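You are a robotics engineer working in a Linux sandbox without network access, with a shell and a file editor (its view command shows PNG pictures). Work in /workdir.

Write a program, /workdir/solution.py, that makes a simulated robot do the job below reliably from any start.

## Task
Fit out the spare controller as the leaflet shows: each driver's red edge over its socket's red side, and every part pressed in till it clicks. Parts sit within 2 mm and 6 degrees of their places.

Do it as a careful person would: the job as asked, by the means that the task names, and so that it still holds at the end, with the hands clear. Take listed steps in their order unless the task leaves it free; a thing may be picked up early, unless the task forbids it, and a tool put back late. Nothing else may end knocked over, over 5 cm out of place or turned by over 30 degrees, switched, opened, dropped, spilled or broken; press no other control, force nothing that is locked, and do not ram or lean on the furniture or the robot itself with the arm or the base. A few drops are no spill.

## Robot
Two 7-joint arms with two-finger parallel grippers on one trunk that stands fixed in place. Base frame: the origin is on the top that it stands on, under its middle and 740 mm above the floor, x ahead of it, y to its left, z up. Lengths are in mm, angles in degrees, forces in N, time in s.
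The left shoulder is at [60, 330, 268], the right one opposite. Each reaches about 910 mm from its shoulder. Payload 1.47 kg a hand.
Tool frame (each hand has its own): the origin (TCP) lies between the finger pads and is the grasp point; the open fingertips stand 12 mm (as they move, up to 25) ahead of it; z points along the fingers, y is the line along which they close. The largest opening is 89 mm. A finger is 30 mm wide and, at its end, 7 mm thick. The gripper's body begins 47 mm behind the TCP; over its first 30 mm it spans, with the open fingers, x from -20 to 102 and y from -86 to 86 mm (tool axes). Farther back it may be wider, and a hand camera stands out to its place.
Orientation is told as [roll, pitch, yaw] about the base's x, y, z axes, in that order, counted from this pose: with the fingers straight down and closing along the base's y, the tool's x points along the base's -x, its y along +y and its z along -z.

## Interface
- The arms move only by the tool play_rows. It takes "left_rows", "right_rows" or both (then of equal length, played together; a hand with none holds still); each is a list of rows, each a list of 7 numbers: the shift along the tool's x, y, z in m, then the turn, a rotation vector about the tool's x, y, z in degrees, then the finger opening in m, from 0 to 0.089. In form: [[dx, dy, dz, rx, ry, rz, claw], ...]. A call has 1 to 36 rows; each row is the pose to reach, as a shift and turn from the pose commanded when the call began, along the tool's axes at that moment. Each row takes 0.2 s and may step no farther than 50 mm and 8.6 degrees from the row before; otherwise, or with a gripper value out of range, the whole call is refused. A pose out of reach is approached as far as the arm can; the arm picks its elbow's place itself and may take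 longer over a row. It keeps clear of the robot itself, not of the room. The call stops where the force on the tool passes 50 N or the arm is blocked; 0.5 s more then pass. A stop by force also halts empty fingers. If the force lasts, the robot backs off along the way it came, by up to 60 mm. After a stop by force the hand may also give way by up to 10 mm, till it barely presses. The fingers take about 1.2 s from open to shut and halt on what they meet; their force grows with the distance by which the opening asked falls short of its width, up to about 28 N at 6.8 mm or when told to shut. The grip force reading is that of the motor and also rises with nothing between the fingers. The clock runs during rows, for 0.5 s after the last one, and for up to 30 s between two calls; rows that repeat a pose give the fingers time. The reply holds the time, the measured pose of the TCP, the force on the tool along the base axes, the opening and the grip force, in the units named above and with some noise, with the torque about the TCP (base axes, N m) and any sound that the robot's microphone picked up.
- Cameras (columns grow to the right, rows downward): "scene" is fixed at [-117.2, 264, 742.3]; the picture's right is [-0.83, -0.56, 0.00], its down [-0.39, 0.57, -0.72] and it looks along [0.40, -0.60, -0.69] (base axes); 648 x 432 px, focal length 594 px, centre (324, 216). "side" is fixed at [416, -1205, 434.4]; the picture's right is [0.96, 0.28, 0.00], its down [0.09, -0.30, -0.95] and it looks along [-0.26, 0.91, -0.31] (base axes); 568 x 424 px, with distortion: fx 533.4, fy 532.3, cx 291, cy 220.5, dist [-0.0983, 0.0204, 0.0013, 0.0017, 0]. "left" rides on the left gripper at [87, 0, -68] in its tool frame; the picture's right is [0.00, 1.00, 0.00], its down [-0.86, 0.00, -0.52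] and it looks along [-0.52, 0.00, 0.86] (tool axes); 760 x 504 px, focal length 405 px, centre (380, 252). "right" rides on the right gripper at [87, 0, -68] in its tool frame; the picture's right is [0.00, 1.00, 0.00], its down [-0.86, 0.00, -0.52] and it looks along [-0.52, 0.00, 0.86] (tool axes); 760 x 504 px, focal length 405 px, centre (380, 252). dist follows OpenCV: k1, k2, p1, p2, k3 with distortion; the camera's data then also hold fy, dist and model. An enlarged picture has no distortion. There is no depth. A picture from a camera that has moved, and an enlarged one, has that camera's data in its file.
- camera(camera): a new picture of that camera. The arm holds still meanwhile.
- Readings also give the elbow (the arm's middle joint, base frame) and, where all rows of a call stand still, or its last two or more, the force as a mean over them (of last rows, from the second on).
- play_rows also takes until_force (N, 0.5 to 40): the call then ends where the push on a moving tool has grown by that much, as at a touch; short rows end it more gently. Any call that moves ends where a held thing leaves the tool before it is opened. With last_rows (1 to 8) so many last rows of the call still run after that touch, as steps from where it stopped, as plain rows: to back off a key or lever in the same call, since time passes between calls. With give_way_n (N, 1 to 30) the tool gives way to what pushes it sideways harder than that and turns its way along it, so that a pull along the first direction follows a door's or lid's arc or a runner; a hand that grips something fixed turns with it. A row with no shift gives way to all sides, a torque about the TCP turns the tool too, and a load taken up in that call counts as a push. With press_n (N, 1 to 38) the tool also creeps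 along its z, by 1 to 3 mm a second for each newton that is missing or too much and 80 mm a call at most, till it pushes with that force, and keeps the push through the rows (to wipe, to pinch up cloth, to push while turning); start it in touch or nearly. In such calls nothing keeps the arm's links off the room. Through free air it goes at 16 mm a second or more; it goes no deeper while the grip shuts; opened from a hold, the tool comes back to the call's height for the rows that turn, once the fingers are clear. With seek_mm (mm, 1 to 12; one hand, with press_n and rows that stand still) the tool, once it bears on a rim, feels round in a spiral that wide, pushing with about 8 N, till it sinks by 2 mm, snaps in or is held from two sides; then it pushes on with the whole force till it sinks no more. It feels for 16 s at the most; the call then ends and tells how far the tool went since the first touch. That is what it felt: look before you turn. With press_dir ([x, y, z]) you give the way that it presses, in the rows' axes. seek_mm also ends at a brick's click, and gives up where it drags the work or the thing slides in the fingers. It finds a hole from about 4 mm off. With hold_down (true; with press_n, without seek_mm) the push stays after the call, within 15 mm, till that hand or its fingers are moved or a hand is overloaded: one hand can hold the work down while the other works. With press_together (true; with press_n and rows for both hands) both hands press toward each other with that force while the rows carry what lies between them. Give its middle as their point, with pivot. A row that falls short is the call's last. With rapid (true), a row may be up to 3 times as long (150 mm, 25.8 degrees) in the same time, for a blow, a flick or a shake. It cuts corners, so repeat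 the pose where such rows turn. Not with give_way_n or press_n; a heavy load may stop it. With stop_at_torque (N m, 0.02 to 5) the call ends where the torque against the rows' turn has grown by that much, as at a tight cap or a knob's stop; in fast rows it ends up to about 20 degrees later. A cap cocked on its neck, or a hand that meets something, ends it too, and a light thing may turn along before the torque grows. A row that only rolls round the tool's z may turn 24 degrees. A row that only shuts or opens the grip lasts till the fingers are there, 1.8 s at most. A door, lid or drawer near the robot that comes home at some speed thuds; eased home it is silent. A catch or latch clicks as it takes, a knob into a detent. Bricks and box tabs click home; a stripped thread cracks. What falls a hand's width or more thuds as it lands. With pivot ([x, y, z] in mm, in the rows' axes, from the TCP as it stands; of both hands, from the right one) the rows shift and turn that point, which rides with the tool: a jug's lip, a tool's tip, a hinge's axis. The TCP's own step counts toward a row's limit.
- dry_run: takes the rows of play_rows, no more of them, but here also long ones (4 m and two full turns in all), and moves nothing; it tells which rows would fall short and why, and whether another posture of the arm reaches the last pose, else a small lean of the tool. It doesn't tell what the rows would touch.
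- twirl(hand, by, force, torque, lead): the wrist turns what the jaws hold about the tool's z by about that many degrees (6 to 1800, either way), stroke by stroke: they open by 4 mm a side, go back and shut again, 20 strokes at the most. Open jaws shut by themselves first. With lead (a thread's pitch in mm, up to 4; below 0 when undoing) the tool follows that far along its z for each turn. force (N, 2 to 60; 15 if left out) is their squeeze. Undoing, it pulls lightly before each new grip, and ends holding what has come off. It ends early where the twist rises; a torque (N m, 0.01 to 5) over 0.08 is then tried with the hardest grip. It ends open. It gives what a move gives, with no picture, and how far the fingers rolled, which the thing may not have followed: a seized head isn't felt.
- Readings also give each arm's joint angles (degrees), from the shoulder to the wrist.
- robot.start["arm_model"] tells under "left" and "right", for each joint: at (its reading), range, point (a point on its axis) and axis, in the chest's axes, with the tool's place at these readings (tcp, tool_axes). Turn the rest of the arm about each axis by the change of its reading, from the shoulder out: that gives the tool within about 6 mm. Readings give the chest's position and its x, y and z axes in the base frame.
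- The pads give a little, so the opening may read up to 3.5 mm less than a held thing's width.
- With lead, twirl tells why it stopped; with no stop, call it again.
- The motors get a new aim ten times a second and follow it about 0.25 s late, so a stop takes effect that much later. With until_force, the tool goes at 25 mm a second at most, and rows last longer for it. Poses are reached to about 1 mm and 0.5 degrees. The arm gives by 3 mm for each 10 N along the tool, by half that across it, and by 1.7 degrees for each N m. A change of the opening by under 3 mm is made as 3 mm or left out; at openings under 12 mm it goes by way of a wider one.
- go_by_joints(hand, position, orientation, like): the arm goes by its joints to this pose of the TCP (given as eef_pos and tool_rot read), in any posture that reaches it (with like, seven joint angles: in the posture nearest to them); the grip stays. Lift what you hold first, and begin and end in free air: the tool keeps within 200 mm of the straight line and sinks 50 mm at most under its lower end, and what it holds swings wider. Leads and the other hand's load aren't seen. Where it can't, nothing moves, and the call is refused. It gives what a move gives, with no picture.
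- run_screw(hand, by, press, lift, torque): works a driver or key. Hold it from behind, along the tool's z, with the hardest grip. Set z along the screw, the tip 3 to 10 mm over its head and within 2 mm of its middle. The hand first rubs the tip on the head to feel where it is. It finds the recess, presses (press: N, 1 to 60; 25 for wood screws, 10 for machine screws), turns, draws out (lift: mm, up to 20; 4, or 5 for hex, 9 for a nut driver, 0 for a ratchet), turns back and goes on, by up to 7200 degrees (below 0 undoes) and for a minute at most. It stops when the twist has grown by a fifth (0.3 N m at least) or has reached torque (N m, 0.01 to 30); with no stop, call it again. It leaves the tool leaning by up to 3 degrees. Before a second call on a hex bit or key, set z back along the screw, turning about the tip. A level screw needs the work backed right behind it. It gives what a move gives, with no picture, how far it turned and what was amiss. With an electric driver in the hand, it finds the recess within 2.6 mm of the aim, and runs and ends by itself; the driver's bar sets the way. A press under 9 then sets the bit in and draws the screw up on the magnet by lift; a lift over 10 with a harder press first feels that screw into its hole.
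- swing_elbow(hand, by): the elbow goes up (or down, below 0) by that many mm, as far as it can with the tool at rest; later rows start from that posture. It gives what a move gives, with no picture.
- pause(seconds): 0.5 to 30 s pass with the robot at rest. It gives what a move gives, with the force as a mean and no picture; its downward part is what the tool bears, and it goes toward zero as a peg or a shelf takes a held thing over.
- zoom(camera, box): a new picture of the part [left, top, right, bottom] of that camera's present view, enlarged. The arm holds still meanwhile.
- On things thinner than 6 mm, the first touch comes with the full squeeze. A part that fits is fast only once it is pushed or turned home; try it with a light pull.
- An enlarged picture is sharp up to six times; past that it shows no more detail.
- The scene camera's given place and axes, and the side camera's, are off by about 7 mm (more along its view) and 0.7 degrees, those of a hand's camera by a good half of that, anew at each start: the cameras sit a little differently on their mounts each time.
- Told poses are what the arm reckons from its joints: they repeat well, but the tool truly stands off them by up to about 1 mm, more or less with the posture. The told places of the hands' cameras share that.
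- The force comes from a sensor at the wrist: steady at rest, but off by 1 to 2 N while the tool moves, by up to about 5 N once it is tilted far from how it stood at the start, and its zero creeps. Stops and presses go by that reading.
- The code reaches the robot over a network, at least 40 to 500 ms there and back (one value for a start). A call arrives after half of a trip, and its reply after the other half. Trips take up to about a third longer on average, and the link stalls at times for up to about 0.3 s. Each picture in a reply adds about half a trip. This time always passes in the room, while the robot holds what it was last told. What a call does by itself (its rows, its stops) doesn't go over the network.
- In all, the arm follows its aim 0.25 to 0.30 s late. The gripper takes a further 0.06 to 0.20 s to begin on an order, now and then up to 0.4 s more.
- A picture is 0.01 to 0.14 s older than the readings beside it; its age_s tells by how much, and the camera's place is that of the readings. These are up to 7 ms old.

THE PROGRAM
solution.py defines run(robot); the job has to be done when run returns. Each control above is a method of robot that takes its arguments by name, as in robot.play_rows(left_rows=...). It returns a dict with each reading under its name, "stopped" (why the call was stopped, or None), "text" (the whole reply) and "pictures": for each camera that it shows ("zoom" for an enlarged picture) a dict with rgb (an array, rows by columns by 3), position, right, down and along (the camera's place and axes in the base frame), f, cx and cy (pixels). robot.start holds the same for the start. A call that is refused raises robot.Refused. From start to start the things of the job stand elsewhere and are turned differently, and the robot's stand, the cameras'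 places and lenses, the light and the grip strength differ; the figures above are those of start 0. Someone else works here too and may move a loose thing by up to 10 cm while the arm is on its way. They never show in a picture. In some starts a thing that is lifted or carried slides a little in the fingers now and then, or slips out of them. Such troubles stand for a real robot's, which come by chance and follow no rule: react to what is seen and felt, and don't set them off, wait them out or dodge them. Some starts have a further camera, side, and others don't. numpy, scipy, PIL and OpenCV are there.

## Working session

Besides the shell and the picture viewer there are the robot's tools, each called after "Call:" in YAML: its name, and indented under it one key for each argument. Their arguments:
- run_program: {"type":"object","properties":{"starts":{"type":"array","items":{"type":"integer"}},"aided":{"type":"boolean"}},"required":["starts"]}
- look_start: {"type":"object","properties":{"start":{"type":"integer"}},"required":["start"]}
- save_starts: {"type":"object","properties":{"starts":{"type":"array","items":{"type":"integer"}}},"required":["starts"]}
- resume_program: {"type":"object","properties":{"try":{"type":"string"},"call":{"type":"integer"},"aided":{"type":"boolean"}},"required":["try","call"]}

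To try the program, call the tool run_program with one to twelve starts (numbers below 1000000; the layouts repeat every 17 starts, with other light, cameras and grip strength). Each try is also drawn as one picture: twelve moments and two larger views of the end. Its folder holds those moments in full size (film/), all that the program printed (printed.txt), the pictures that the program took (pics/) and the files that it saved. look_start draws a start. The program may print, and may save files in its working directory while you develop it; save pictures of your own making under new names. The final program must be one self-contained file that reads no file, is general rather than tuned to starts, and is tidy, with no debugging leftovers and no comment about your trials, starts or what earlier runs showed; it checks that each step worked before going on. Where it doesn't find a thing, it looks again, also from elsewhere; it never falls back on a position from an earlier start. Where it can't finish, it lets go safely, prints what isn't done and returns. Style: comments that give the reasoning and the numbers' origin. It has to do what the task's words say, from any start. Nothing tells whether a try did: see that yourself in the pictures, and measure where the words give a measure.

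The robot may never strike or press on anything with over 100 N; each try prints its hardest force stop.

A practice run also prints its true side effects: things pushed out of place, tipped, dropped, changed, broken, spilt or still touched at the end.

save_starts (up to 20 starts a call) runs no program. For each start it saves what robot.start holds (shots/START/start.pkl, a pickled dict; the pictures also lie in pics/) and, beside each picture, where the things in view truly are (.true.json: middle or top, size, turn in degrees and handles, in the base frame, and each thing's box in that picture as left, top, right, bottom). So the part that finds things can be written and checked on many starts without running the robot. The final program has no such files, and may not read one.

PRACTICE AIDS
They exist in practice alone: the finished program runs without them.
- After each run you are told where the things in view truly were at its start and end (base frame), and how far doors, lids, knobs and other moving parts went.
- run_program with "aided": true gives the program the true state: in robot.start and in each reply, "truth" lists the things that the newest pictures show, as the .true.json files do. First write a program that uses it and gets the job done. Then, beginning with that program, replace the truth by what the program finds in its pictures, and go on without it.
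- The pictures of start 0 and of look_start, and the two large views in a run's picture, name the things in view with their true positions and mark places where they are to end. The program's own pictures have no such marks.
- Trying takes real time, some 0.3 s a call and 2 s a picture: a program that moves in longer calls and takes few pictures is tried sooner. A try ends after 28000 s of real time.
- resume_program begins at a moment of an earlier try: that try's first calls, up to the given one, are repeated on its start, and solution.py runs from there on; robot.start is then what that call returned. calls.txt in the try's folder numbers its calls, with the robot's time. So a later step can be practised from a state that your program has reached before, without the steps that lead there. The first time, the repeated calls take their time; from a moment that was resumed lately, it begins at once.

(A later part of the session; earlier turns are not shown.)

```bash
cd /workdir && cat src/64_grips.py src/40_hand.py
```

```text
# ---------------------------------------------------------------- grips for a fallen part
# A fallen part is fetched from above and laid near the table's right end, its head toward that end. From there
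# the hand comes in nearly level, with its camera up, takes the head and turns it to the top.

WORKPLACE = turn(z=-10)  # x is the line along which the fingers close there, y the way they point
SIDE_LEAN = 70.0  # the wrist, 42 mm in radius, still clears the table
MOST_TURN = 95.0  # after a greater turn the camera would come down to the table
SIDEWAYS = [-50, -20, 0, 110, 0, 90, 0]  # joint angles from which the wrist can lean that far


class Relief:
    """The heights of the known things on a 1 mm grid, each grown by 1 mm."""

    ORIGIN = np.array([-200, -1100])

    def __init__(self, things):
        heights = np.zeros((1000, 1400), np.float32)
        boxes = [corners for shape, place in things for corners in apply(place, shape.box_corners)]
        for corners in sorted(boxes, key=lambda corners: corners[:, 2].max()):
            outline = cv2.convexHull(np.round(corners[:, :2] - self.ORIGIN)[:, ::-1].astype(np.int32))
            cv2.fillConvexPoly(heights, outline, float(corners[:, 2].max()))
        self.heights = cv2.dilate(heights, np.ones((3, 3)))
        self.distances = cv2.distanceTransform((heights <= 0).astype(np.uint8), cv2.DIST_L2, 5)

    def cells(self, points):
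        return tuple(np.clip(np.round(points[:, :2] - self.ORIGIN), 0, np.array(self.heights.shape) - 1).astype(int).T)

    def room(self, points):
        """How far the points can sink before one of them meets a thing; the table doesn't count."""
        heights = self.heights[self.cells(points)]
        return (points[:, 2] - heights)[heights > 0].min(initial=np.inf)

    def apart(self, points):
        """How far the points are from the nearest thing, seen from above."""
        return self.distances[self.cells(points)].min()


def pinched(points, tool):
    """Those of the points that lie between the pads, in the tool frame."""
    local = apply(inverse(tool), points)
    return local[(np.abs(local[:, 0]) < 14.5) & (local[:, 2] < 24)]


def squared(shape, held):
    """A part's pose in the tool frame once flat pads have turned its nearest axis into their closing line."""
    axis = held[:3, np.abs(held[1, :3]).argmax()]
    middle = apply(held, shape.middle)
    return pose(middle, turn(*np.degrees(np.cross(axis, [0, np.sign(axis[1]), 0])))) @ pose(-middle) @ held


def grip_from_above(shape, place, relief, axes, along, play):
    """The deepest grip with the tool's axes so, `along` mm off the middle and `play` mm free beside each pad.

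    Tells the tool's pose, the opening, and how far the pads reach over the part's sides."""
    points = apply(place, shape.points)
    tips = pose(apply(place, shape.middle) + along * np.cross(axes[:, 1], [0, 0, -1]), axes)
    local = apply(inverse(tips), points)
    across = local[np.abs(local[:, 0]) < 18, 1]
    if len(across) == 0 or np.ptp(across) > 65:
        return None, 0.0, 0.0
    opening = np.ptp(across) + 2 * play
    tool = tips @ pose([0, (across.min() + across.max()) / 2, -fingertips(opening)])
    hand = apply(tool, hand_points(opening))
    # No lower than the part itself: what it lies on need not be known.
    tool = shifted(tool, [0, 0, 0.8 - min(relief.room(hand), hand[:, 2].min() - points[:, 2].min(), 10)])
    sides = []
    for inside in (pinched(points, tool), pinched(points[shape.points[:, 2] >= 0], tool)):  # legs alone are no hold
        if len(inside) < 8:
            return None, 0.0, 0.0
        sides += inside[inside[:, 1] > inside[:, 1].max() - 1.5], inside[inside[:, 1] < inside[:, 1].min() + 1.5]
    return tool, opening, min(fingertips(opening) - side[:, 2].min() for side in sides)


def grips_from_above(shape, place, relief):
    """Tool poses and openings that pinch a part however it lies, best first: one for each closing axis and lean."""
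    grips = []
    for axis, end, lean in itertools.product(range(3), (0, 180), range(-45, 46, 15)):
        if abs(place[2, axis]) > 0.75:
            continue
        yaw = np.degrees(np.arctan2(-place[0, axis], place[1, axis])) + end
        tries = []
        for skew, along, play in itertools.product((0, -10, 10, -22, 22, -35, 35), np.linspace(-18, 18, 9), (6, 2.5)):
            axes = turn(z=yaw + skew) @ TOOL_DOWN @ turn(y=lean)
            tool, opening, bite = grip_from_above(shape, place, relief, axes, along, play)
            if bite > 2:
                # Each flaw costs about as much as the bite that makes up for it; legs make a poor hold.
                flaws = (abs(skew) / 10 + abs(along) / 8 + abs(lean) / 20 + (play < 6) + 2.5 * (axis == 2)
                         + 3 * (over_leaflet(tool) > tool[2, 3]))
                tries.append((min(bite, 5) - flaws, tool, opening))
        grips += sorted(tries, key=lambda grip: -grip[0])[:1]
    return [grip[1:] for grip in sorted(grips, key=lambda grip: -grip[0])]


def grip_from_side(kind, place):
    """Tool pose and width for a grip from the table's end, on a part that lies at the workplace."""
    upside_down = place[2, 2] < -0.7
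    closing = place[:3, 1 if upside_down or abs(place[2, 1]) < abs(place[2, 0]) else 0]
    frame = pose([*apply(place, kind.shape.middle)[:2], 0], turn(z=wrap(np.degrees(np.arctan2(*closing[1::-1])), 180)))
    own = kind.shape.points
    points = apply(inverse(frame) @ place, own)
    if kind is BRIDGE and upside_down:  # only a leg can be taken along the bridge's length
        leg = (own[:, 2] < 20) & (points[:, 0] < -50)
        own, points = own[leg], points[leg]
    middle = (points.min(0) + points.max(0)) / 2
    # The fingers' low corner goes just over the table, or as high as centres the pads on a tall part.
    height = max(points[:, 2].min() + 0.8, middle[2] - 14)
    if upside_down:
        depth = middle[1] + 4
    else:  # the tips' edge stops where the usual grip would, short of the rim and the legs
        rim = points[(own[:, 2] <= kind.bite) & (points[:, 2] < height + 30)]
        depth = (rim[:, 1] - (rim[:, 2] - height) / np.tan(np.radians(SIDE_LEAN))).min()
    corner = frame @ upright(middle[0], depth, height, 270) @ pose(rotation=turn(y=SIDE_LEAN))
    tool = corner @ pose([15, 0, -fingertips(20)])
    width = np.ptp(pinched(apply(frame, points), tool)[:, 1])
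    return corner @ pose([15, 0, -fingertips(width)]), width


def resting(shape, rotation):
    """The pose of a shape, turned so, that touches the table with its middle over the origin."""
    place = pose(rotation=rotation) @ pose(-shape.middle)
    return shifted(place, [0, 0, -apply(place, shape.box_corners)[..., 2].min()])


def square_rests(kind, place, board):
    """Rotations in which a part may be laid down with the same side up, facing as its next step needs; nearest first."""
    up = place[2, :3]
    axis = np.abs(up).argmax()
    if axis == 2 and up[2] > 0:
        rests = [turn(z=yaw_of(board) + end) for end in range(0, 360, kind.period)]
    else:
        rests = [WORKPLACE @ quarter for quarter in QUARTER_TURNS if quarter[2, axis] * up[axis] > 0.3
                 and (abs(quarter[0, 1]) if axis == 2 else -quarter[1, 2]) > 0.5]
    return sorted(rests, key=lambda rest: gap(pose(rotation=rest), place)[1])


# ---------------------------------------------------------------- the hand

class Trouble(Exception):
    """A step did not work; the message says what was seen or felt."""


class OutOfReach(Trouble):
    """No posture of the arm reaches a pose."""


class Hidden(Trouble):
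    """Eyes or fingers can't get at a part."""


def upright(x, y, z, yaw=180.0):
    """A tool pose with the fingers down. At a yaw of 180 the camera is on the side away from the robot's column."""
    return tool_pose([x, y, z], [0, 0, yaw])


COLUMN = np.array([60.0, -330.0, 0.0])  # the right arm's foot
HUB = upright(260, -330, 330)  # free air in front of the right shoulder, higher than the leaflet
CLEAR_LEVEL = 56.0  # 10 mm above the tallest thing in the way, the fitted relay; carried low, a part can't fall far
# Joint angles at the hub. With the wrist flipped the hand comes 100 mm nearer to the robot's column than without;
# the first flip serves best to the left of the column, its mirror image to the right.
FLIPPED_LEFT, FLIPPED_RIGHT = [66, -37, -35, 126, 159, -86, -142], [-66, -37, 35, 126, -159, -86, 142]
PLAIN = [0, -56, 0, 142, 0, 94, 0]
HAND_CORNERS = (102, 25, -47), (113, 25, -81), (20, 86, -47), (-20, 86, -47)  # camera and links, in the tool frame
UNFOLDED = tool_pose([492, -330, 554], [0, 55, 180]), [0, -40, 0, 125, 0, 40, 0]  # leads to each of the three


def fingertips(opening):
    """How far the tips stand ahead of the TCP: 55 mm links swing them from 12 (open) to 25 mm."""
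    return np.sqrt(55.0 ** 2 - (opening / 2 - 9.0) ** 2) - 30.0


def finger_shape(opening):
    """Pad, plate and rib of each finger, in the tool frame."""
    layers = (29.5, 0, 2.3, (-38.1, -1)), (30.5, 2.3, 7.2, (-39.1, -1.6)), (18, 7.2, 13.4, (-75, -12))
    return Shape([box("finger", width, outer - inner, fingertips(opening) + np.array(heights),
                      (0, side * (opening + inner + outer) / 2))
                  for side in (-1, 1) for width, inner, outer, heights in layers])


def hand_points(opening):
    """Points that fill the room the hand takes, the gap between the fingers included, in the tool frame."""
    tips, half = fingertips(opening), opening / 2
    blocks = (((-15.3, 15.3), half + 7.2, (tips - 12, tips), 2.5),  # fingertips
              ((-15.3, 15.3), half + 13.4, (tips - 39, tips - 12), 5),  # fingers with their ribs
              ((-20, 20), half + 41.5, (-77, tips - 39), 9),  # links
              ((20, 113), 25, (-95, -47), 9),  # camera
              ((-42, 42), 60, (-260, -77), 14))  # motor and wrist
    grids = [np.meshgrid(*[np.linspace(a, b, int((b - a) / step) + 2) for a, b in (x, (-y, y), z)])
             for x, y, z, step in blocks]
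    return np.concatenate([np.reshape(grid, (3, -1)).T for grid in grids])


def over_leaflet(place, load=np.empty((0, 3))):
    """The height of the TCP at which the hand and its load clear the leaflet by 10 mm.

    The leaflet stands behind the work, its foot at x = 414 at the nearest, and rises by 265 mm over 193."""
    corners = apply(place, np.r_[load, [[x, s * y, z] for x, y, z in HAND_CORNERS for s in (-1, 1)]])
    return place[2, 3] + ((corners[:, 0] - 414) * 265 / 193 - corners[:, 2]).max() + 10


def between(a, b, share):
    return pose(a[:3, 3] + share * (b[:3, 3] - a[:3, 3]), a[:3, :3] @ turn(*share * turn_of(inverse(a) @ b)))


def raised(place, level):
    return shifted(place, [0, 0, max(level - place[2, 3], 0)])


def park_left(robot):
    """The idle left hand hangs where the right arm may have to reach: draw it up and back, before its own shoulder."""
    at = tool_pose(robot.start["left_eef_pos"], robot.start["left_tool_rot"])
    shift = apply(inverse(at), [350, 300, 380]) / 1000
    robot.play_rows(left_rows=[[*map(float, shift * step / 16), 0, 0, 0, 0.089] for step in range(1, 17)])


class Hand:
    """The right hand and its camera.

    Each arrival scatters by about 0.25 mm and 0.25 degrees round the commanded pose. So moves start from
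    the commanded pose (`aim`); chasing the measured one (`pose`) would add one scatter to the next."""

    def __init__(self, robot):
        self.robot = robot
        self.clicks = 0
        self.release()
        self.read(robot.start)
        self.aim, self.opening = self.pose, min(self.width, 89.0)
        told = robot.start["pictures"]["right"]
        axes = Rotation.from_matrix(np.array([told["right"], told["down"], told["along"]]).T).as_matrix()
        self.lens = View(told, pose(told["position"], axes))
        self.lens_on_tool = inverse(self.pose) @ self.lens.place

    def read(self, reply):
        self.pose = tool_pose(reply["right_eef_pos"], reply["right_tool_rot"])
        self.width, self.roll = reply["right_width"], reply["right_joint angles"][-1]
        self.force = np.array(reply["right_contact_force"])
        self.clicks += any(word in str(reply.get("heard")) for word in ("snap", "click"))
        return reply

    # Moving

    def rows(self, places):
        rows, last = [], np.zeros(3)
        for offset in inverse(self.aim) @ np.array(places):
            by = turn_of(offset)  # past half a circle it has to count on, not start again from the other side
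            last = min(by, by * (1 - 360 / max(np.linalg.norm(by), 1)), key=lambda by: np.linalg.norm(by - last))
            rows.append([*map(float, offset[:3, 3] / 1000), *map(float, last), self.opening / 1000])
        return rows

    def play(self, places, **options):
        reply = self.read(self.robot.play_rows(right_rows=self.rows(places), **options))
        if "out of reach" in reply["text"]:
            reply["stopped"], self.aim = "out of reach", self.pose
        elif "now the measured one" in str(reply["stopped"]):
            self.aim = self.pose
        elif reply["stopped"]:
            # The commanded pose stays on the rows' line, as far along as the tool got.
            line = [between(a, b, s) for a, b in zip([self.aim, *places], places) for s in np.linspace(0, 1, 11)]
            self.aim = min(line, key=lambda place: sum(gap(place, self.pose)))
        else:
            self.aim = places[-1]
        return reply

    def move(self, *targets, stride=40.0, **options):
        """Along straight lines through the targets, `stride` mm a row. Tells whether it got there unstopped."""
        places = []
        for a, b in zip([self.aim, *targets], targets):
            distance, angle = gap(a, b)
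            count = int(max(distance / stride, angle / 7.5)) + 1
            places += [between(a, b, step / count) for step in range(1, count + 1)]
        for first in range(0, len(places), 22):  # 22 rows turn by less than half a circle
            stopped = self.play(places[first:first + 22], **options)["stopped"]
            if stopped:
                break
        distance, angle = gap(self.aim, self.pose)
        self.aim = shifted(self.aim, (self.pose - self.aim)[:3, 3] * (1 if distance > 2.5 else 0.25))
        if angle > 0.6:
            self.aim = pose(self.aim[:3, 3], self.pose[:3, :3])
        self.check_hold()
        return not stopped

    def grope(self, target, stride, force):
        """Toward the target till something touches. Tells whether it got there.

        In motion the force reading errs by 2 N or so; a stop counts as a touch only if a further go gains nothing."""
        for _ in range(8):
            before = self.pose
            if self.move(target, stride=stride, until_force=force):
                return True
            if gap(before, self.pose)[0] < 1:
                break
        return False

    def check_hold(self):
        if self.holding and self.width < self.holding - 4:
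            self.release()
            raise Trouble("it slipped out of the fingers")

    def release(self):
        """Note that the fingers are empty. `holding` is the width of what they hold, `load` its corners."""
        self.holding, self.load = 0.0, np.empty((0, 3))

    def safe_level(self, place):
        """The height of the TCP at which fingers and load, turned as in this pose, pass over everything."""
        hang = np.r_[30, -self.load @ place[2, :3]].max()
        return max(CLEAR_LEVEL + hang, over_leaflet(place, self.load))

    def push(self, way, step, limit, zero):
        """Press on along `way` till the force is `limit` N above `zero`, or something clicks.

        The arm gives 3 mm for each 10 N, so steps set the force more finely than a stop that comes 0.25 s late.
        Under load it also strays sideways; each step yields to most of that side force (1.5 mm for 10 N)."""
        clicks = self.clicks
        for _ in range(int((0.3 * limit + 8) / step)):
            load = self.force - zero
            if -load @ way >= limit or self.clicks > clicks:
                break
            self.play([shifted(self.aim, way * step + 0.1 * (load - way * (load @ way)))] * 2)

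    def rock(self, radius):
        """Circle once under load: that works legs down a hole's mouth, where friction would hold them."""
        self.play([shifted(self.aim, radius * turn(z=angle)[:, 0]) for angle in range(0, 420, 60)] + [self.aim] * 2)

    def jaws(self, opening):
        self.opening = float(opening)
        self.release()
        self.play([self.aim])

    def reaches(self, *places):
        try:
            return "every row is in reach" in self.robot.dry_run(right_rows=self.rows(places))["text"]
        except self.robot.Refused:
            return False

    def swing(self, place, joints):
        try:
            self.read(self.robot.go_by_joints(hand="right", position=place[:3, 3].tolist(),
                                              orientation=tool_rpy(place).tolist(), like=joints))
        except self.robot.Refused:
            return False
        self.aim = self.pose
        self.check_hold()
        return True

    def take_posture(self, joints):
        self.retire()
        if not self.swing(HUB, joints) and self.swing(*UNFOLDED) and not self.swing(HUB, joints):
            self.swing(HUB, PLAIN)

    def unwound(self, places):
        """The places, with one put in where the last joint, good for 175 degrees each way, has to turn the long way."""
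        way, roll = [], self.roll
        for a, b in zip([self.aim, *places], places):
            by = turn_of(inverse(a) @ b)[2]
            if abs(by) > 30 and abs(roll + by) > 165:
                halfway = between(a, b, 0.5) @ pose(rotation=turn(z=180))
                way.append(raised(halfway, self.safe_level(halfway)))
                by -= 360 * np.sign(by)
            way.append(b)
            roll += by
        return way

    def route(self, goal, *later):
        """Poses that lead up and across to above `goal`, if they, the goal and the later poses are in reach."""
        level = max(self.safe_level(self.aim), self.safe_level(goal), min(self.aim[2, 3], goal[2, 3]))
        short = [raised(self.aim, level), raised(goal, level), goal, *later]
        if self.reaches(*short):
            return short[:2]
        long = self.unwound(short)
        return self.unwound(short[:2]) if len(long) > len(short) and self.reaches(*long) else None

    def travel(self, *choices):
        """Go up, across and down to the first pose of a choice, all of whose poses are in reach. Tells which.

        Where none is, the arm tries again from the hub, in one posture after another."""
        flips = [FLIPPED_LEFT, FLIPPED_RIGHT][::1 if choices[0][0][1, 3] > HUB[1, 3] else -1]
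        for posture in (None, *flips, PLAIN):
            if posture:
                self.take_posture(posture)
            for index, (goal, *later) in enumerate(choices):
                route, clear = self.route(goal, *later), raised(goal, over_leaflet(goal, self.load))
                if route:
                    arrived = self.move(*route, clear, stride=20.0 if self.holding else 40.0)
                    if arrived and clear[2, 3] > goal[2, 3]:
                        arrived = self.grope(goal, stride=4, force=4)  # the leaflet may be in the way
                    if not arrived:
                        raise Trouble("the arm was stopped on its way")
                    return index
        raise OutOfReach("it is out of reach")

    def retire(self):
        self.move(raised(self.aim, self.safe_level(self.aim) + 20), pose(HUB[:3, 3], self.aim[:3, :3]))

    # Looking

    def fingers(self):
        return finger_shape(self.width - (1.1 if self.holding else 0)), self.pose  # squeezed pads sink 0.55 mm each

    def look(self):
        picture = self.robot.camera(camera="right")["pictures"]["right"]
        return View(picture, self.pose @ self.lens_on_tool)

    def zoom(self, points, margin):
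        """An enlarged picture that holds these points and so many mm around them."""
        self.lens.place = self.pose @ self.lens_on_tool
        pixels, room = self.lens.project(points), margin * self.lens.scale(points)[:, None]
        low, high = (pixels - room).min(0), (pixels + room).max(0)
        half = self.lens.size / 2 * np.clip(((high - low) / self.lens.size).max(), 1 / 6, 1)
        middle = np.clip((low + high) / 2, half, self.lens.size - half)
        reply = self.robot.zoom(camera="right", box=[float(v) for v in (*(middle - half), *(middle + half))])
        return View(reply["pictures"]["zoom"], self.lens.place)

    def look_round(self, spot, large, swerve):
        """Three enlarged pictures of a spot: from nearly above, and from either side; all turned by `swerve`."""
        azimuth = np.degrees(np.arctan2(*(spot - COLUMN)[1::-1]))
        frame = pose([*spot[:2], 0], turn(z=np.clip(azimuth, -70, 70) + swerve))
        self.jaws(80)
        views = []
        # The camera stands 87 mm ahead of the TCP and looks back.
        for x, y, z in (((25, 0, 210), (35, 100, 210), (35, -100, 210)) if large else
                        ((-65, 0, 110), (-25, 85, 110), (-25, -85, 110))):
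            places = [frame @ upright(x + farther, y, z) for farther in range(0, 126, 25)]
            self.travel(*[[raised(place, over_leaflet(place))] for place in places])
            views.append(self.zoom(np.array([spot]), 110 if large else 30))
        return views

    def calibrate(self):
        """The camera sits about 4 mm and 0.4 degrees off its told place. The open fingers in its picture show how."""
        view = self.look()
        shape, place = self.fingers()
        guesses = [shifted(place, view.place[:3, 2] * depth) for depth in range(-14, 15)]
        seen, score = locate(view, shape, guesses, 10, [4, 4, 4, 0.2, 0.2, 0.2], view.place[:3, :3])
        if score > 0.4:
            self.lens_on_tool = inverse(seen) @ view.place
        return score > 0.4

    def level(self, flat):
        """Take out the camera's tilt, given the seen pose of something that lies level. Tells its true pose."""
        tilt = np.cross(flat[:3, 2], [0, 0, 1])
        about_tool = pose(self.pose[:3, 3], turn(*np.degrees(tilt))) @ pose(-self.pose[:3, 3])
        self.lens_on_tool = inverse(self.pose) @ about_tool @ self.pose @ self.lens_on_tool
        return about_tool @ flat
```

```bash
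cd /workdir && cat src/10_geometry.py src/20_shapes.py src/25_models.py src/50_parts.py
```

```text
import contextlib
import itertools

import cv2
import numpy as np
from scipy.optimize import least_squares
from scipy.spatial.transform import Rotation

# ---------------------------------------------------------------- geometry
# Poses are 4 x 4 matrices in the base frame; lengths are mm, angles degrees.

TOOL_DOWN = np.diag([-1.0, 1.0, -1.0])  # the tool's axes at roll = pitch = yaw = 0


def pose(position=(0, 0, 0), rotation=np.eye(3)):
    matrix = np.eye(4)
    matrix[:3, :3], matrix[:3, 3] = rotation, position
    return matrix


def turn(x=0.0, y=0.0, z=0.0):
    """Rotation matrix of a rotation vector."""
    return Rotation.from_rotvec([x, y, z], degrees=True).as_matrix()


def turn_of(rotation):
    return Rotation.from_matrix(rotation[:3, :3]).as_rotvec(degrees=True)


def nudge(six):
    """Pose of a shift and a rotation vector."""
    return pose(six[:3], turn(*six[3:6]))


def inverse(matrix):
    return pose(-matrix[:3, :3].T @ matrix[:3, 3], matrix[:3, :3].T)


def apply(matrix, points):
    return np.asarray(points, float) @ matrix[:3, :3].T + matrix[:3, 3]


def shifted(matrix, by):
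    return pose(matrix[:3, 3] + by, matrix[:3, :3])


def tool_pose(position, rpy):
    return pose(position, Rotation.from_euler("xyz", rpy, degrees=True).as_matrix() @ TOOL_DOWN)


def tool_rpy(matrix):
    return Rotation.from_matrix(matrix[:3, :3] @ TOOL_DOWN).as_euler("xyz", degrees=True)


def yaw_of(matrix):
    """Heading of a pose's y axis, counted from the base's y."""
    return np.degrees(np.arctan2(-matrix[0, 1], matrix[1, 1]))


def wrap(angle, period=360.0):
    return (angle + period / 2) % period - period / 2


def gap(a, b):
    """Distance and angle between two poses."""
    return np.linalg.norm(a[:3, 3] - b[:3, 3]), np.linalg.norm(turn_of(a[:3, :3].T @ b[:3, :3]))


# ---------------------------------------------------------------- shapes
# Every thing is a set of boxes, measured from close pictures of it.

PAINT = {  # rough RGB of an upward face; only the direction of a difference is used
    "red": (205, 45, 40), "blue": (35, 95, 200), "gold": (205, 140, 35), "yellow": (220, 180, 30),
    "orange": (230, 120, 40), "white": (225, 220, 205), "cream": (200, 192, 160),
    "black": (55, 53, 52), "hole": (14, 12, 12), "green": (45, 100, 60), "grey": (135, 133, 138),
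    "brass": (215, 140, 60), "steel": (np.nan,) * 3, "pink": (220, 150, 155),
    "stand": (200, 192, 188), "finger": (36, 34, 32),
}
SIDE_SHADE = 0.6  # light comes from above, so upright faces are darker


def box(paint, x, y, z, at=(0, 0), radius=0.0):
    """A box of width x and y about `at`, spanning the heights z, its edges rounded by `radius`."""
    return (at[0] - x / 2, at[1] - y / 2, z[0]), (at[0] + x / 2, at[1] + y / 2, z[1]), paint, radius


def opening(x, y, z, at):
    """A hole in a top face, as a dark film on it."""
    return box("hole", x, y, (z, z + 0.01), at)


class Shape:
    """Boxes in a thing's own frame, with sample points along their edges."""

    def __init__(self, boxes, spacing=1.0):
        self.low = np.array([b[0] for b in boxes], float)
        self.high = np.array([b[1] for b in boxes], float)
        self.paints = np.array([b[2] for b in boxes])
        self.colours = np.array([PAINT[b[2]] for b in boxes], float)
        self.radii = np.array([b[3] for b in boxes], float)
        rows = []
        for index, size in enumerate(self.high - self.low):
            for axis in np.flatnonzero(size > 0.3):
                straight = size[axis] - 2 * self.radii[index]
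                count = int(np.clip(round(straight / spacing), 1, 24))
                others = [a for a in range(3) if a != axis]
                for corner in itertools.product(*[(0, 1) if size[a] > 0.3 else (1,) for a in others]):
                    for step in range(count):
                        share = np.zeros(3)
                        share[others] = corner
                        share[axis] = (self.radii[index] + (step + 0.5) * straight / count) / size[axis]
                        rows.append((index, axis, straight / count / 2, *share))
        rows = np.array(rows)
        self.owner, self.half, self.share = rows[:, 0].astype(int), rows[:, 2], rows[:, 3:]
        self.tangents = np.eye(3)[rows[:, 1].astype(int)]
        self.points = self.low[self.owner] + self.share * (self.high - self.low)[self.owner]
        self.box_corners = np.array([list(itertools.product(*zip(*ends))) for ends in zip(self.low, self.high)])
        self.corners = np.array(list(itertools.product(*zip(self.low.min(0), self.high.max(0)))))
        self.middle = self.corners.mean(0)

    def seen_from(self, eye, index):
        """Where these samples appear: a rounded edge shows inside its sharp one, by how much depends on the view."""
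        tangents, points = self.tangents[index], self.points[index]
        outward, to_eye = (2 * self.share[index] - 1) * (1 - tangents), eye - points
        grazing = np.cross(tangents, to_eye)
        grazing *= np.sign((grazing * outward).sum(1, keepdims=True)) / np.linalg.norm(grazing, axis=1, keepdims=True)
        outline = (outward * to_eye > 0).sum(1, keepdims=True) == 1
        return points + self.radii[self.owner[index], None] * (np.where(outline, grazing, outward / 2 ** 0.5) - outward)

    def cast(self, place, origin, rays):
        """Where rays first meet the shape: distance (inf for a miss), box and the face's normal."""
        start = apply(inverse(place), origin)
        local = rays @ place[:3, :3]
        local = np.where(np.abs(local) < 1e-9, 1e-9, local)
        enter = np.full((len(rays), len(self.low)), -np.inf)
        leave = -enter
        axis = np.zeros(enter.shape, int)
        for a in range(3):
            one = (self.low[:, a] - start[a]) / local[:, a:a + 1]
            two = (self.high[:, a] - start[a]) / local[:, a:a + 1]
            near = np.minimum(one, two)
            axis[near > enter] = a
            enter, leave = np.maximum(enter, near), np.minimum(leave, np.maximum(one, two))
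        enter[(enter > leave) | (enter < 0)] = np.inf
        first = enter.argmin(1)
        each = np.arange(len(rays))
        return enter[each, first], first, place[:3, :3].T[axis[each, first]]


SOCKET_PITCH = 29.0
PIN_ROWS, PIN_PITCH = 6.35, 2.4
BOARD_LEVEL = 20.0  # the sockets' tops above the table


def board_boxes():
    """Origin: the top of the middle driver socket; y runs toward socket X, the red sides' way."""
    pcb = -8.45
    boxes = [box("green", 114, 150, (pcb - 0.01, pcb), (-28, 0))]
    for y in np.arange(-2, 3) * SOCKET_PITCH:
        boxes.append(box("black", 24.9, 6.1, (pcb, 0), (0, y)))
        for side, paint in ((1, "red"), (-1, "black")):
            boxes.append(box(paint, 24.9, 6.65, (pcb, 0), (0, y + side * PIN_ROWS)))
            boxes += [opening(1.53, 1.82, 0, (x, y + side * PIN_ROWS)) for x in (np.arange(8) - 3.5) * PIN_PITCH]
    for y in (62, 24, -14):
        boxes.append(box("black", 9.1, 23, (pcb, 0.5), (-56, y)))
        boxes += [opening(2.1, 6.3, 0.5, (-56, y + side * 4.65)) for side in (-1, 1)]
    boxes.append(box("cream", 19.1, 24.1, (pcb, 0.5), (-56, -54)))
    for side in (-1, 1):
        boxes.append(opening(7.5, 2.1, 0.5, (-56, -54 + side * 6)))
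        boxes.append(box("grey", 29, 13.1, (-14, 0.5), (0, side * 86)))
        boxes.append(opening(21.6, 5.6, 0.5, (0, side * 86)))
    return boxes


def tray_boxes():
    """What else of the controller stands in a finger's way, in the board's frame; good to 2 mm."""
    boxes = [box("grey", 122, 196, (-20, -10), (-28, 0)), box("black", 13, 13, (-8.45, -7), (-34, 0))]
    for side in (-1, 1):
        boxes += [box("grey", 3, 196, (-14, -6), (-28 + side * 61, 0)), box("grey", 16, 18, (-20, -15), (-71, side * 106))]
    return boxes + [box("steel", 6.5, 6.5, (-8.45, -1), (21, y)) for y in np.arange(-2, 3) * SOCKET_PITCH]


def pedestal_boxes():
    """The piece of the stand that bears one fuse or the relay, in that part's frame."""
    return [box("stand", 48, 46, (-12.7, -8.7)), box("stand", 14, 25, (-8.7, 0))]


# A loose part's origin is the middle of the face it sits on when home; its axes are then the board's.

def driver_boxes(paint):
    boxes = [box("white", 20.4, 13, (2.5, 4.05), (0, -1.35)), box("red", 20.4, 2.7, (2.5, 4.05), (0, 6.5)),
             box(paint, 14.9, 9.9, (4.05, 6.0))]
    boxes += [box(paint, 1.04, 9.9, (6.0, 16.85), (x, 0)) for x in np.linspace(-6.93, 6.93, 6)]
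    for side, header in ((1, "red"), (-1, "black")):
        boxes.append(box(header, 20.1, 2.94, (0, 2.5), (0, side * PIN_ROWS)))
        boxes += [box("brass", 0.68, 0.68, (-6.05, 0), (x, side * PIN_ROWS)) for x in (np.arange(8) - 3.5) * PIN_PITCH]
    return boxes


def fuse_boxes(paint):
    boxes = [box(paint, 4.24, 18.66, (0, 10.65), radius=0.5), box(paint, 5.38, 19.24, (10.65, 12.45), radius=0.3)]
    return boxes + [box("steel", 0.8, 5.2, (-6.5, 0), (0, side * 4.65)) for side in (-1, 1)]


def relay_boxes():
    boxes = [box("black", 15.73, 21.76, (0.15, 24.9), radius=0.85)]
    return boxes + [box("brass", 6.3, 0.8, (-7.3, 0.15), (0, side * 6)) for side in (-1, 1)]


def bridge_boxes():
    boxes = [box("orange", 42, 184, (22, 24.8)), box("black", 40, 40, (24.8, 36.75))]
    for side in (-1, 1):
        boxes += [box("orange", 27.8, 6.8, (0, 22), (0, side * 86)), box("orange", 19.8, 4.8, (-7, 0), (0, side * 86))]
    return boxes


# ---------------------------------------------------------------- the parts and the leaflet

class Kind:
    """A kind of part, and how to handle it. Heights count from its origin.

    width  what the fingers close on, along its y
    bite   the fingertips' height in the grip; `back` shifts the grip along x, to let the camera see past the part
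    aside  a shift along y that puts its legs on the rim of their holes
    level  its origin's height where it is laid out
    depth  how far a picture may overrule a known height: plain blocks look up to 2 mm nearer or farther than they are"""

    def __init__(self, name, boxes, paint, width, bite, aside, level, depth, back=0.0, period=180):
        self.name, self.shape, self.paint = name, Shape(boxes), paint
        self.width, self.bite, self.back, self.aside = width, bite, back, aside
        self.level, self.depth, self.period = level, depth, period
        # Blades stand in the slots of a stand, out of sight.
        self.loose = Shape([b for b in boxes if b[0][2] >= 0]) if depth < 1 else self.shape
        self.shades = (paint, "glare") if paint == "black" else (paint,)  # black may mirror the light
        self.stands = "fuse" not in name  # on its own legs
        self.legs, self.top = -self.shape.low[:, 2].min(), self.shape.high[:, 2].max()

    def grip(self, lean=0.0):
        """The tool's pose in the part's frame; a leaning finger's low corner has to clear the part's own rim."""
        tips = pose([self.back, 0, self.bite + 11 * abs(np.sin(np.radians(lean)))], turn(y=lean))
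        return tips @ upright(0, 0, fingertips(self.width))


def driver(paint):
    return Kind(paint + " driver", driver_boxes(paint), paint, 9.9, 6.0, 3.2, 10.0, 3.0, period=360)


def fuse(paint):
    return Kind(paint + " fuse", fuse_boxes(paint), paint, 19.2, 3.5, 3.3, 12.7, 0.3)


BOARD, TRAY, PEDESTAL = Shape(board_boxes()), Shape(tray_boxes()), Shape(pedestal_boxes())
BLUE_DRIVER, GOLD_DRIVER = driver("blue"), driver("gold")
RELAY = Kind("relay", relay_boxes(), "black", 22.0, 11.0, 2.5, 12.7, 0.3, back=-6.0)
BRIDGE = Kind("fan bridge", bridge_boxes(), "orange", 40.0, 27.0, 3.5, 7.0, 3.0)

# The leaflet's steps in their order: what goes where, in the board's frame.
LEAFLET = (
    (BLUE_DRIVER, "socket X", (0, 2 * SOCKET_PITCH, 0.2)),
    (BLUE_DRIVER, "socket Y", (0, SOCKET_PITCH, 0.2)),
    (BLUE_DRIVER, "socket Z", (0, 0, 0.2)),
    (GOLD_DRIVER, "socket E1", (0, -SOCKET_PITCH, 0.2)),
    (GOLD_DRIVER, "socket E2", (0, -2 * SOCKET_PITCH, 0.2)),
    (fuse("red"), "the 10 A holder", (-56, 62, 0.5)),
    (fuse("blue"), "the 15 A holder", (-56, 24, 0.5)),
    (fuse("yellow"), "the 20 A holder", (-56, -14, 0.5)),
    (RELAY, "its socket", (-56, -54, 0.85)),
    (BRIDGE, "its posts", (0, 0, 1.0)),
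)


class Part:
    def __init__(self, kind, where, seat):
        self.kind, self.shape = kind, kind.shape
        self.name, self.seat = f"{kind.name} in {where}", pose(seat)
        self.place = None  # its pose while it lies loose, if known
        self.astray = None  # once it has left its laid-out place: a point near which to look for it
        self.stand = None  # where it stood in the fuse stand
        self.misses = []  # points at which a close look did not find it
        self.failures = 0  # how often the usual grip has failed where it lies
        self.hidden = 0  # how often eyes or fingers could not get at it
        self.firm = False  # whether it has clicked or been pressed in its holes
        self.home = False

    def missed_at(self, point, within):
        return any(np.linalg.norm(point[:2] - miss[:2]) < within for miss in self.misses)
```

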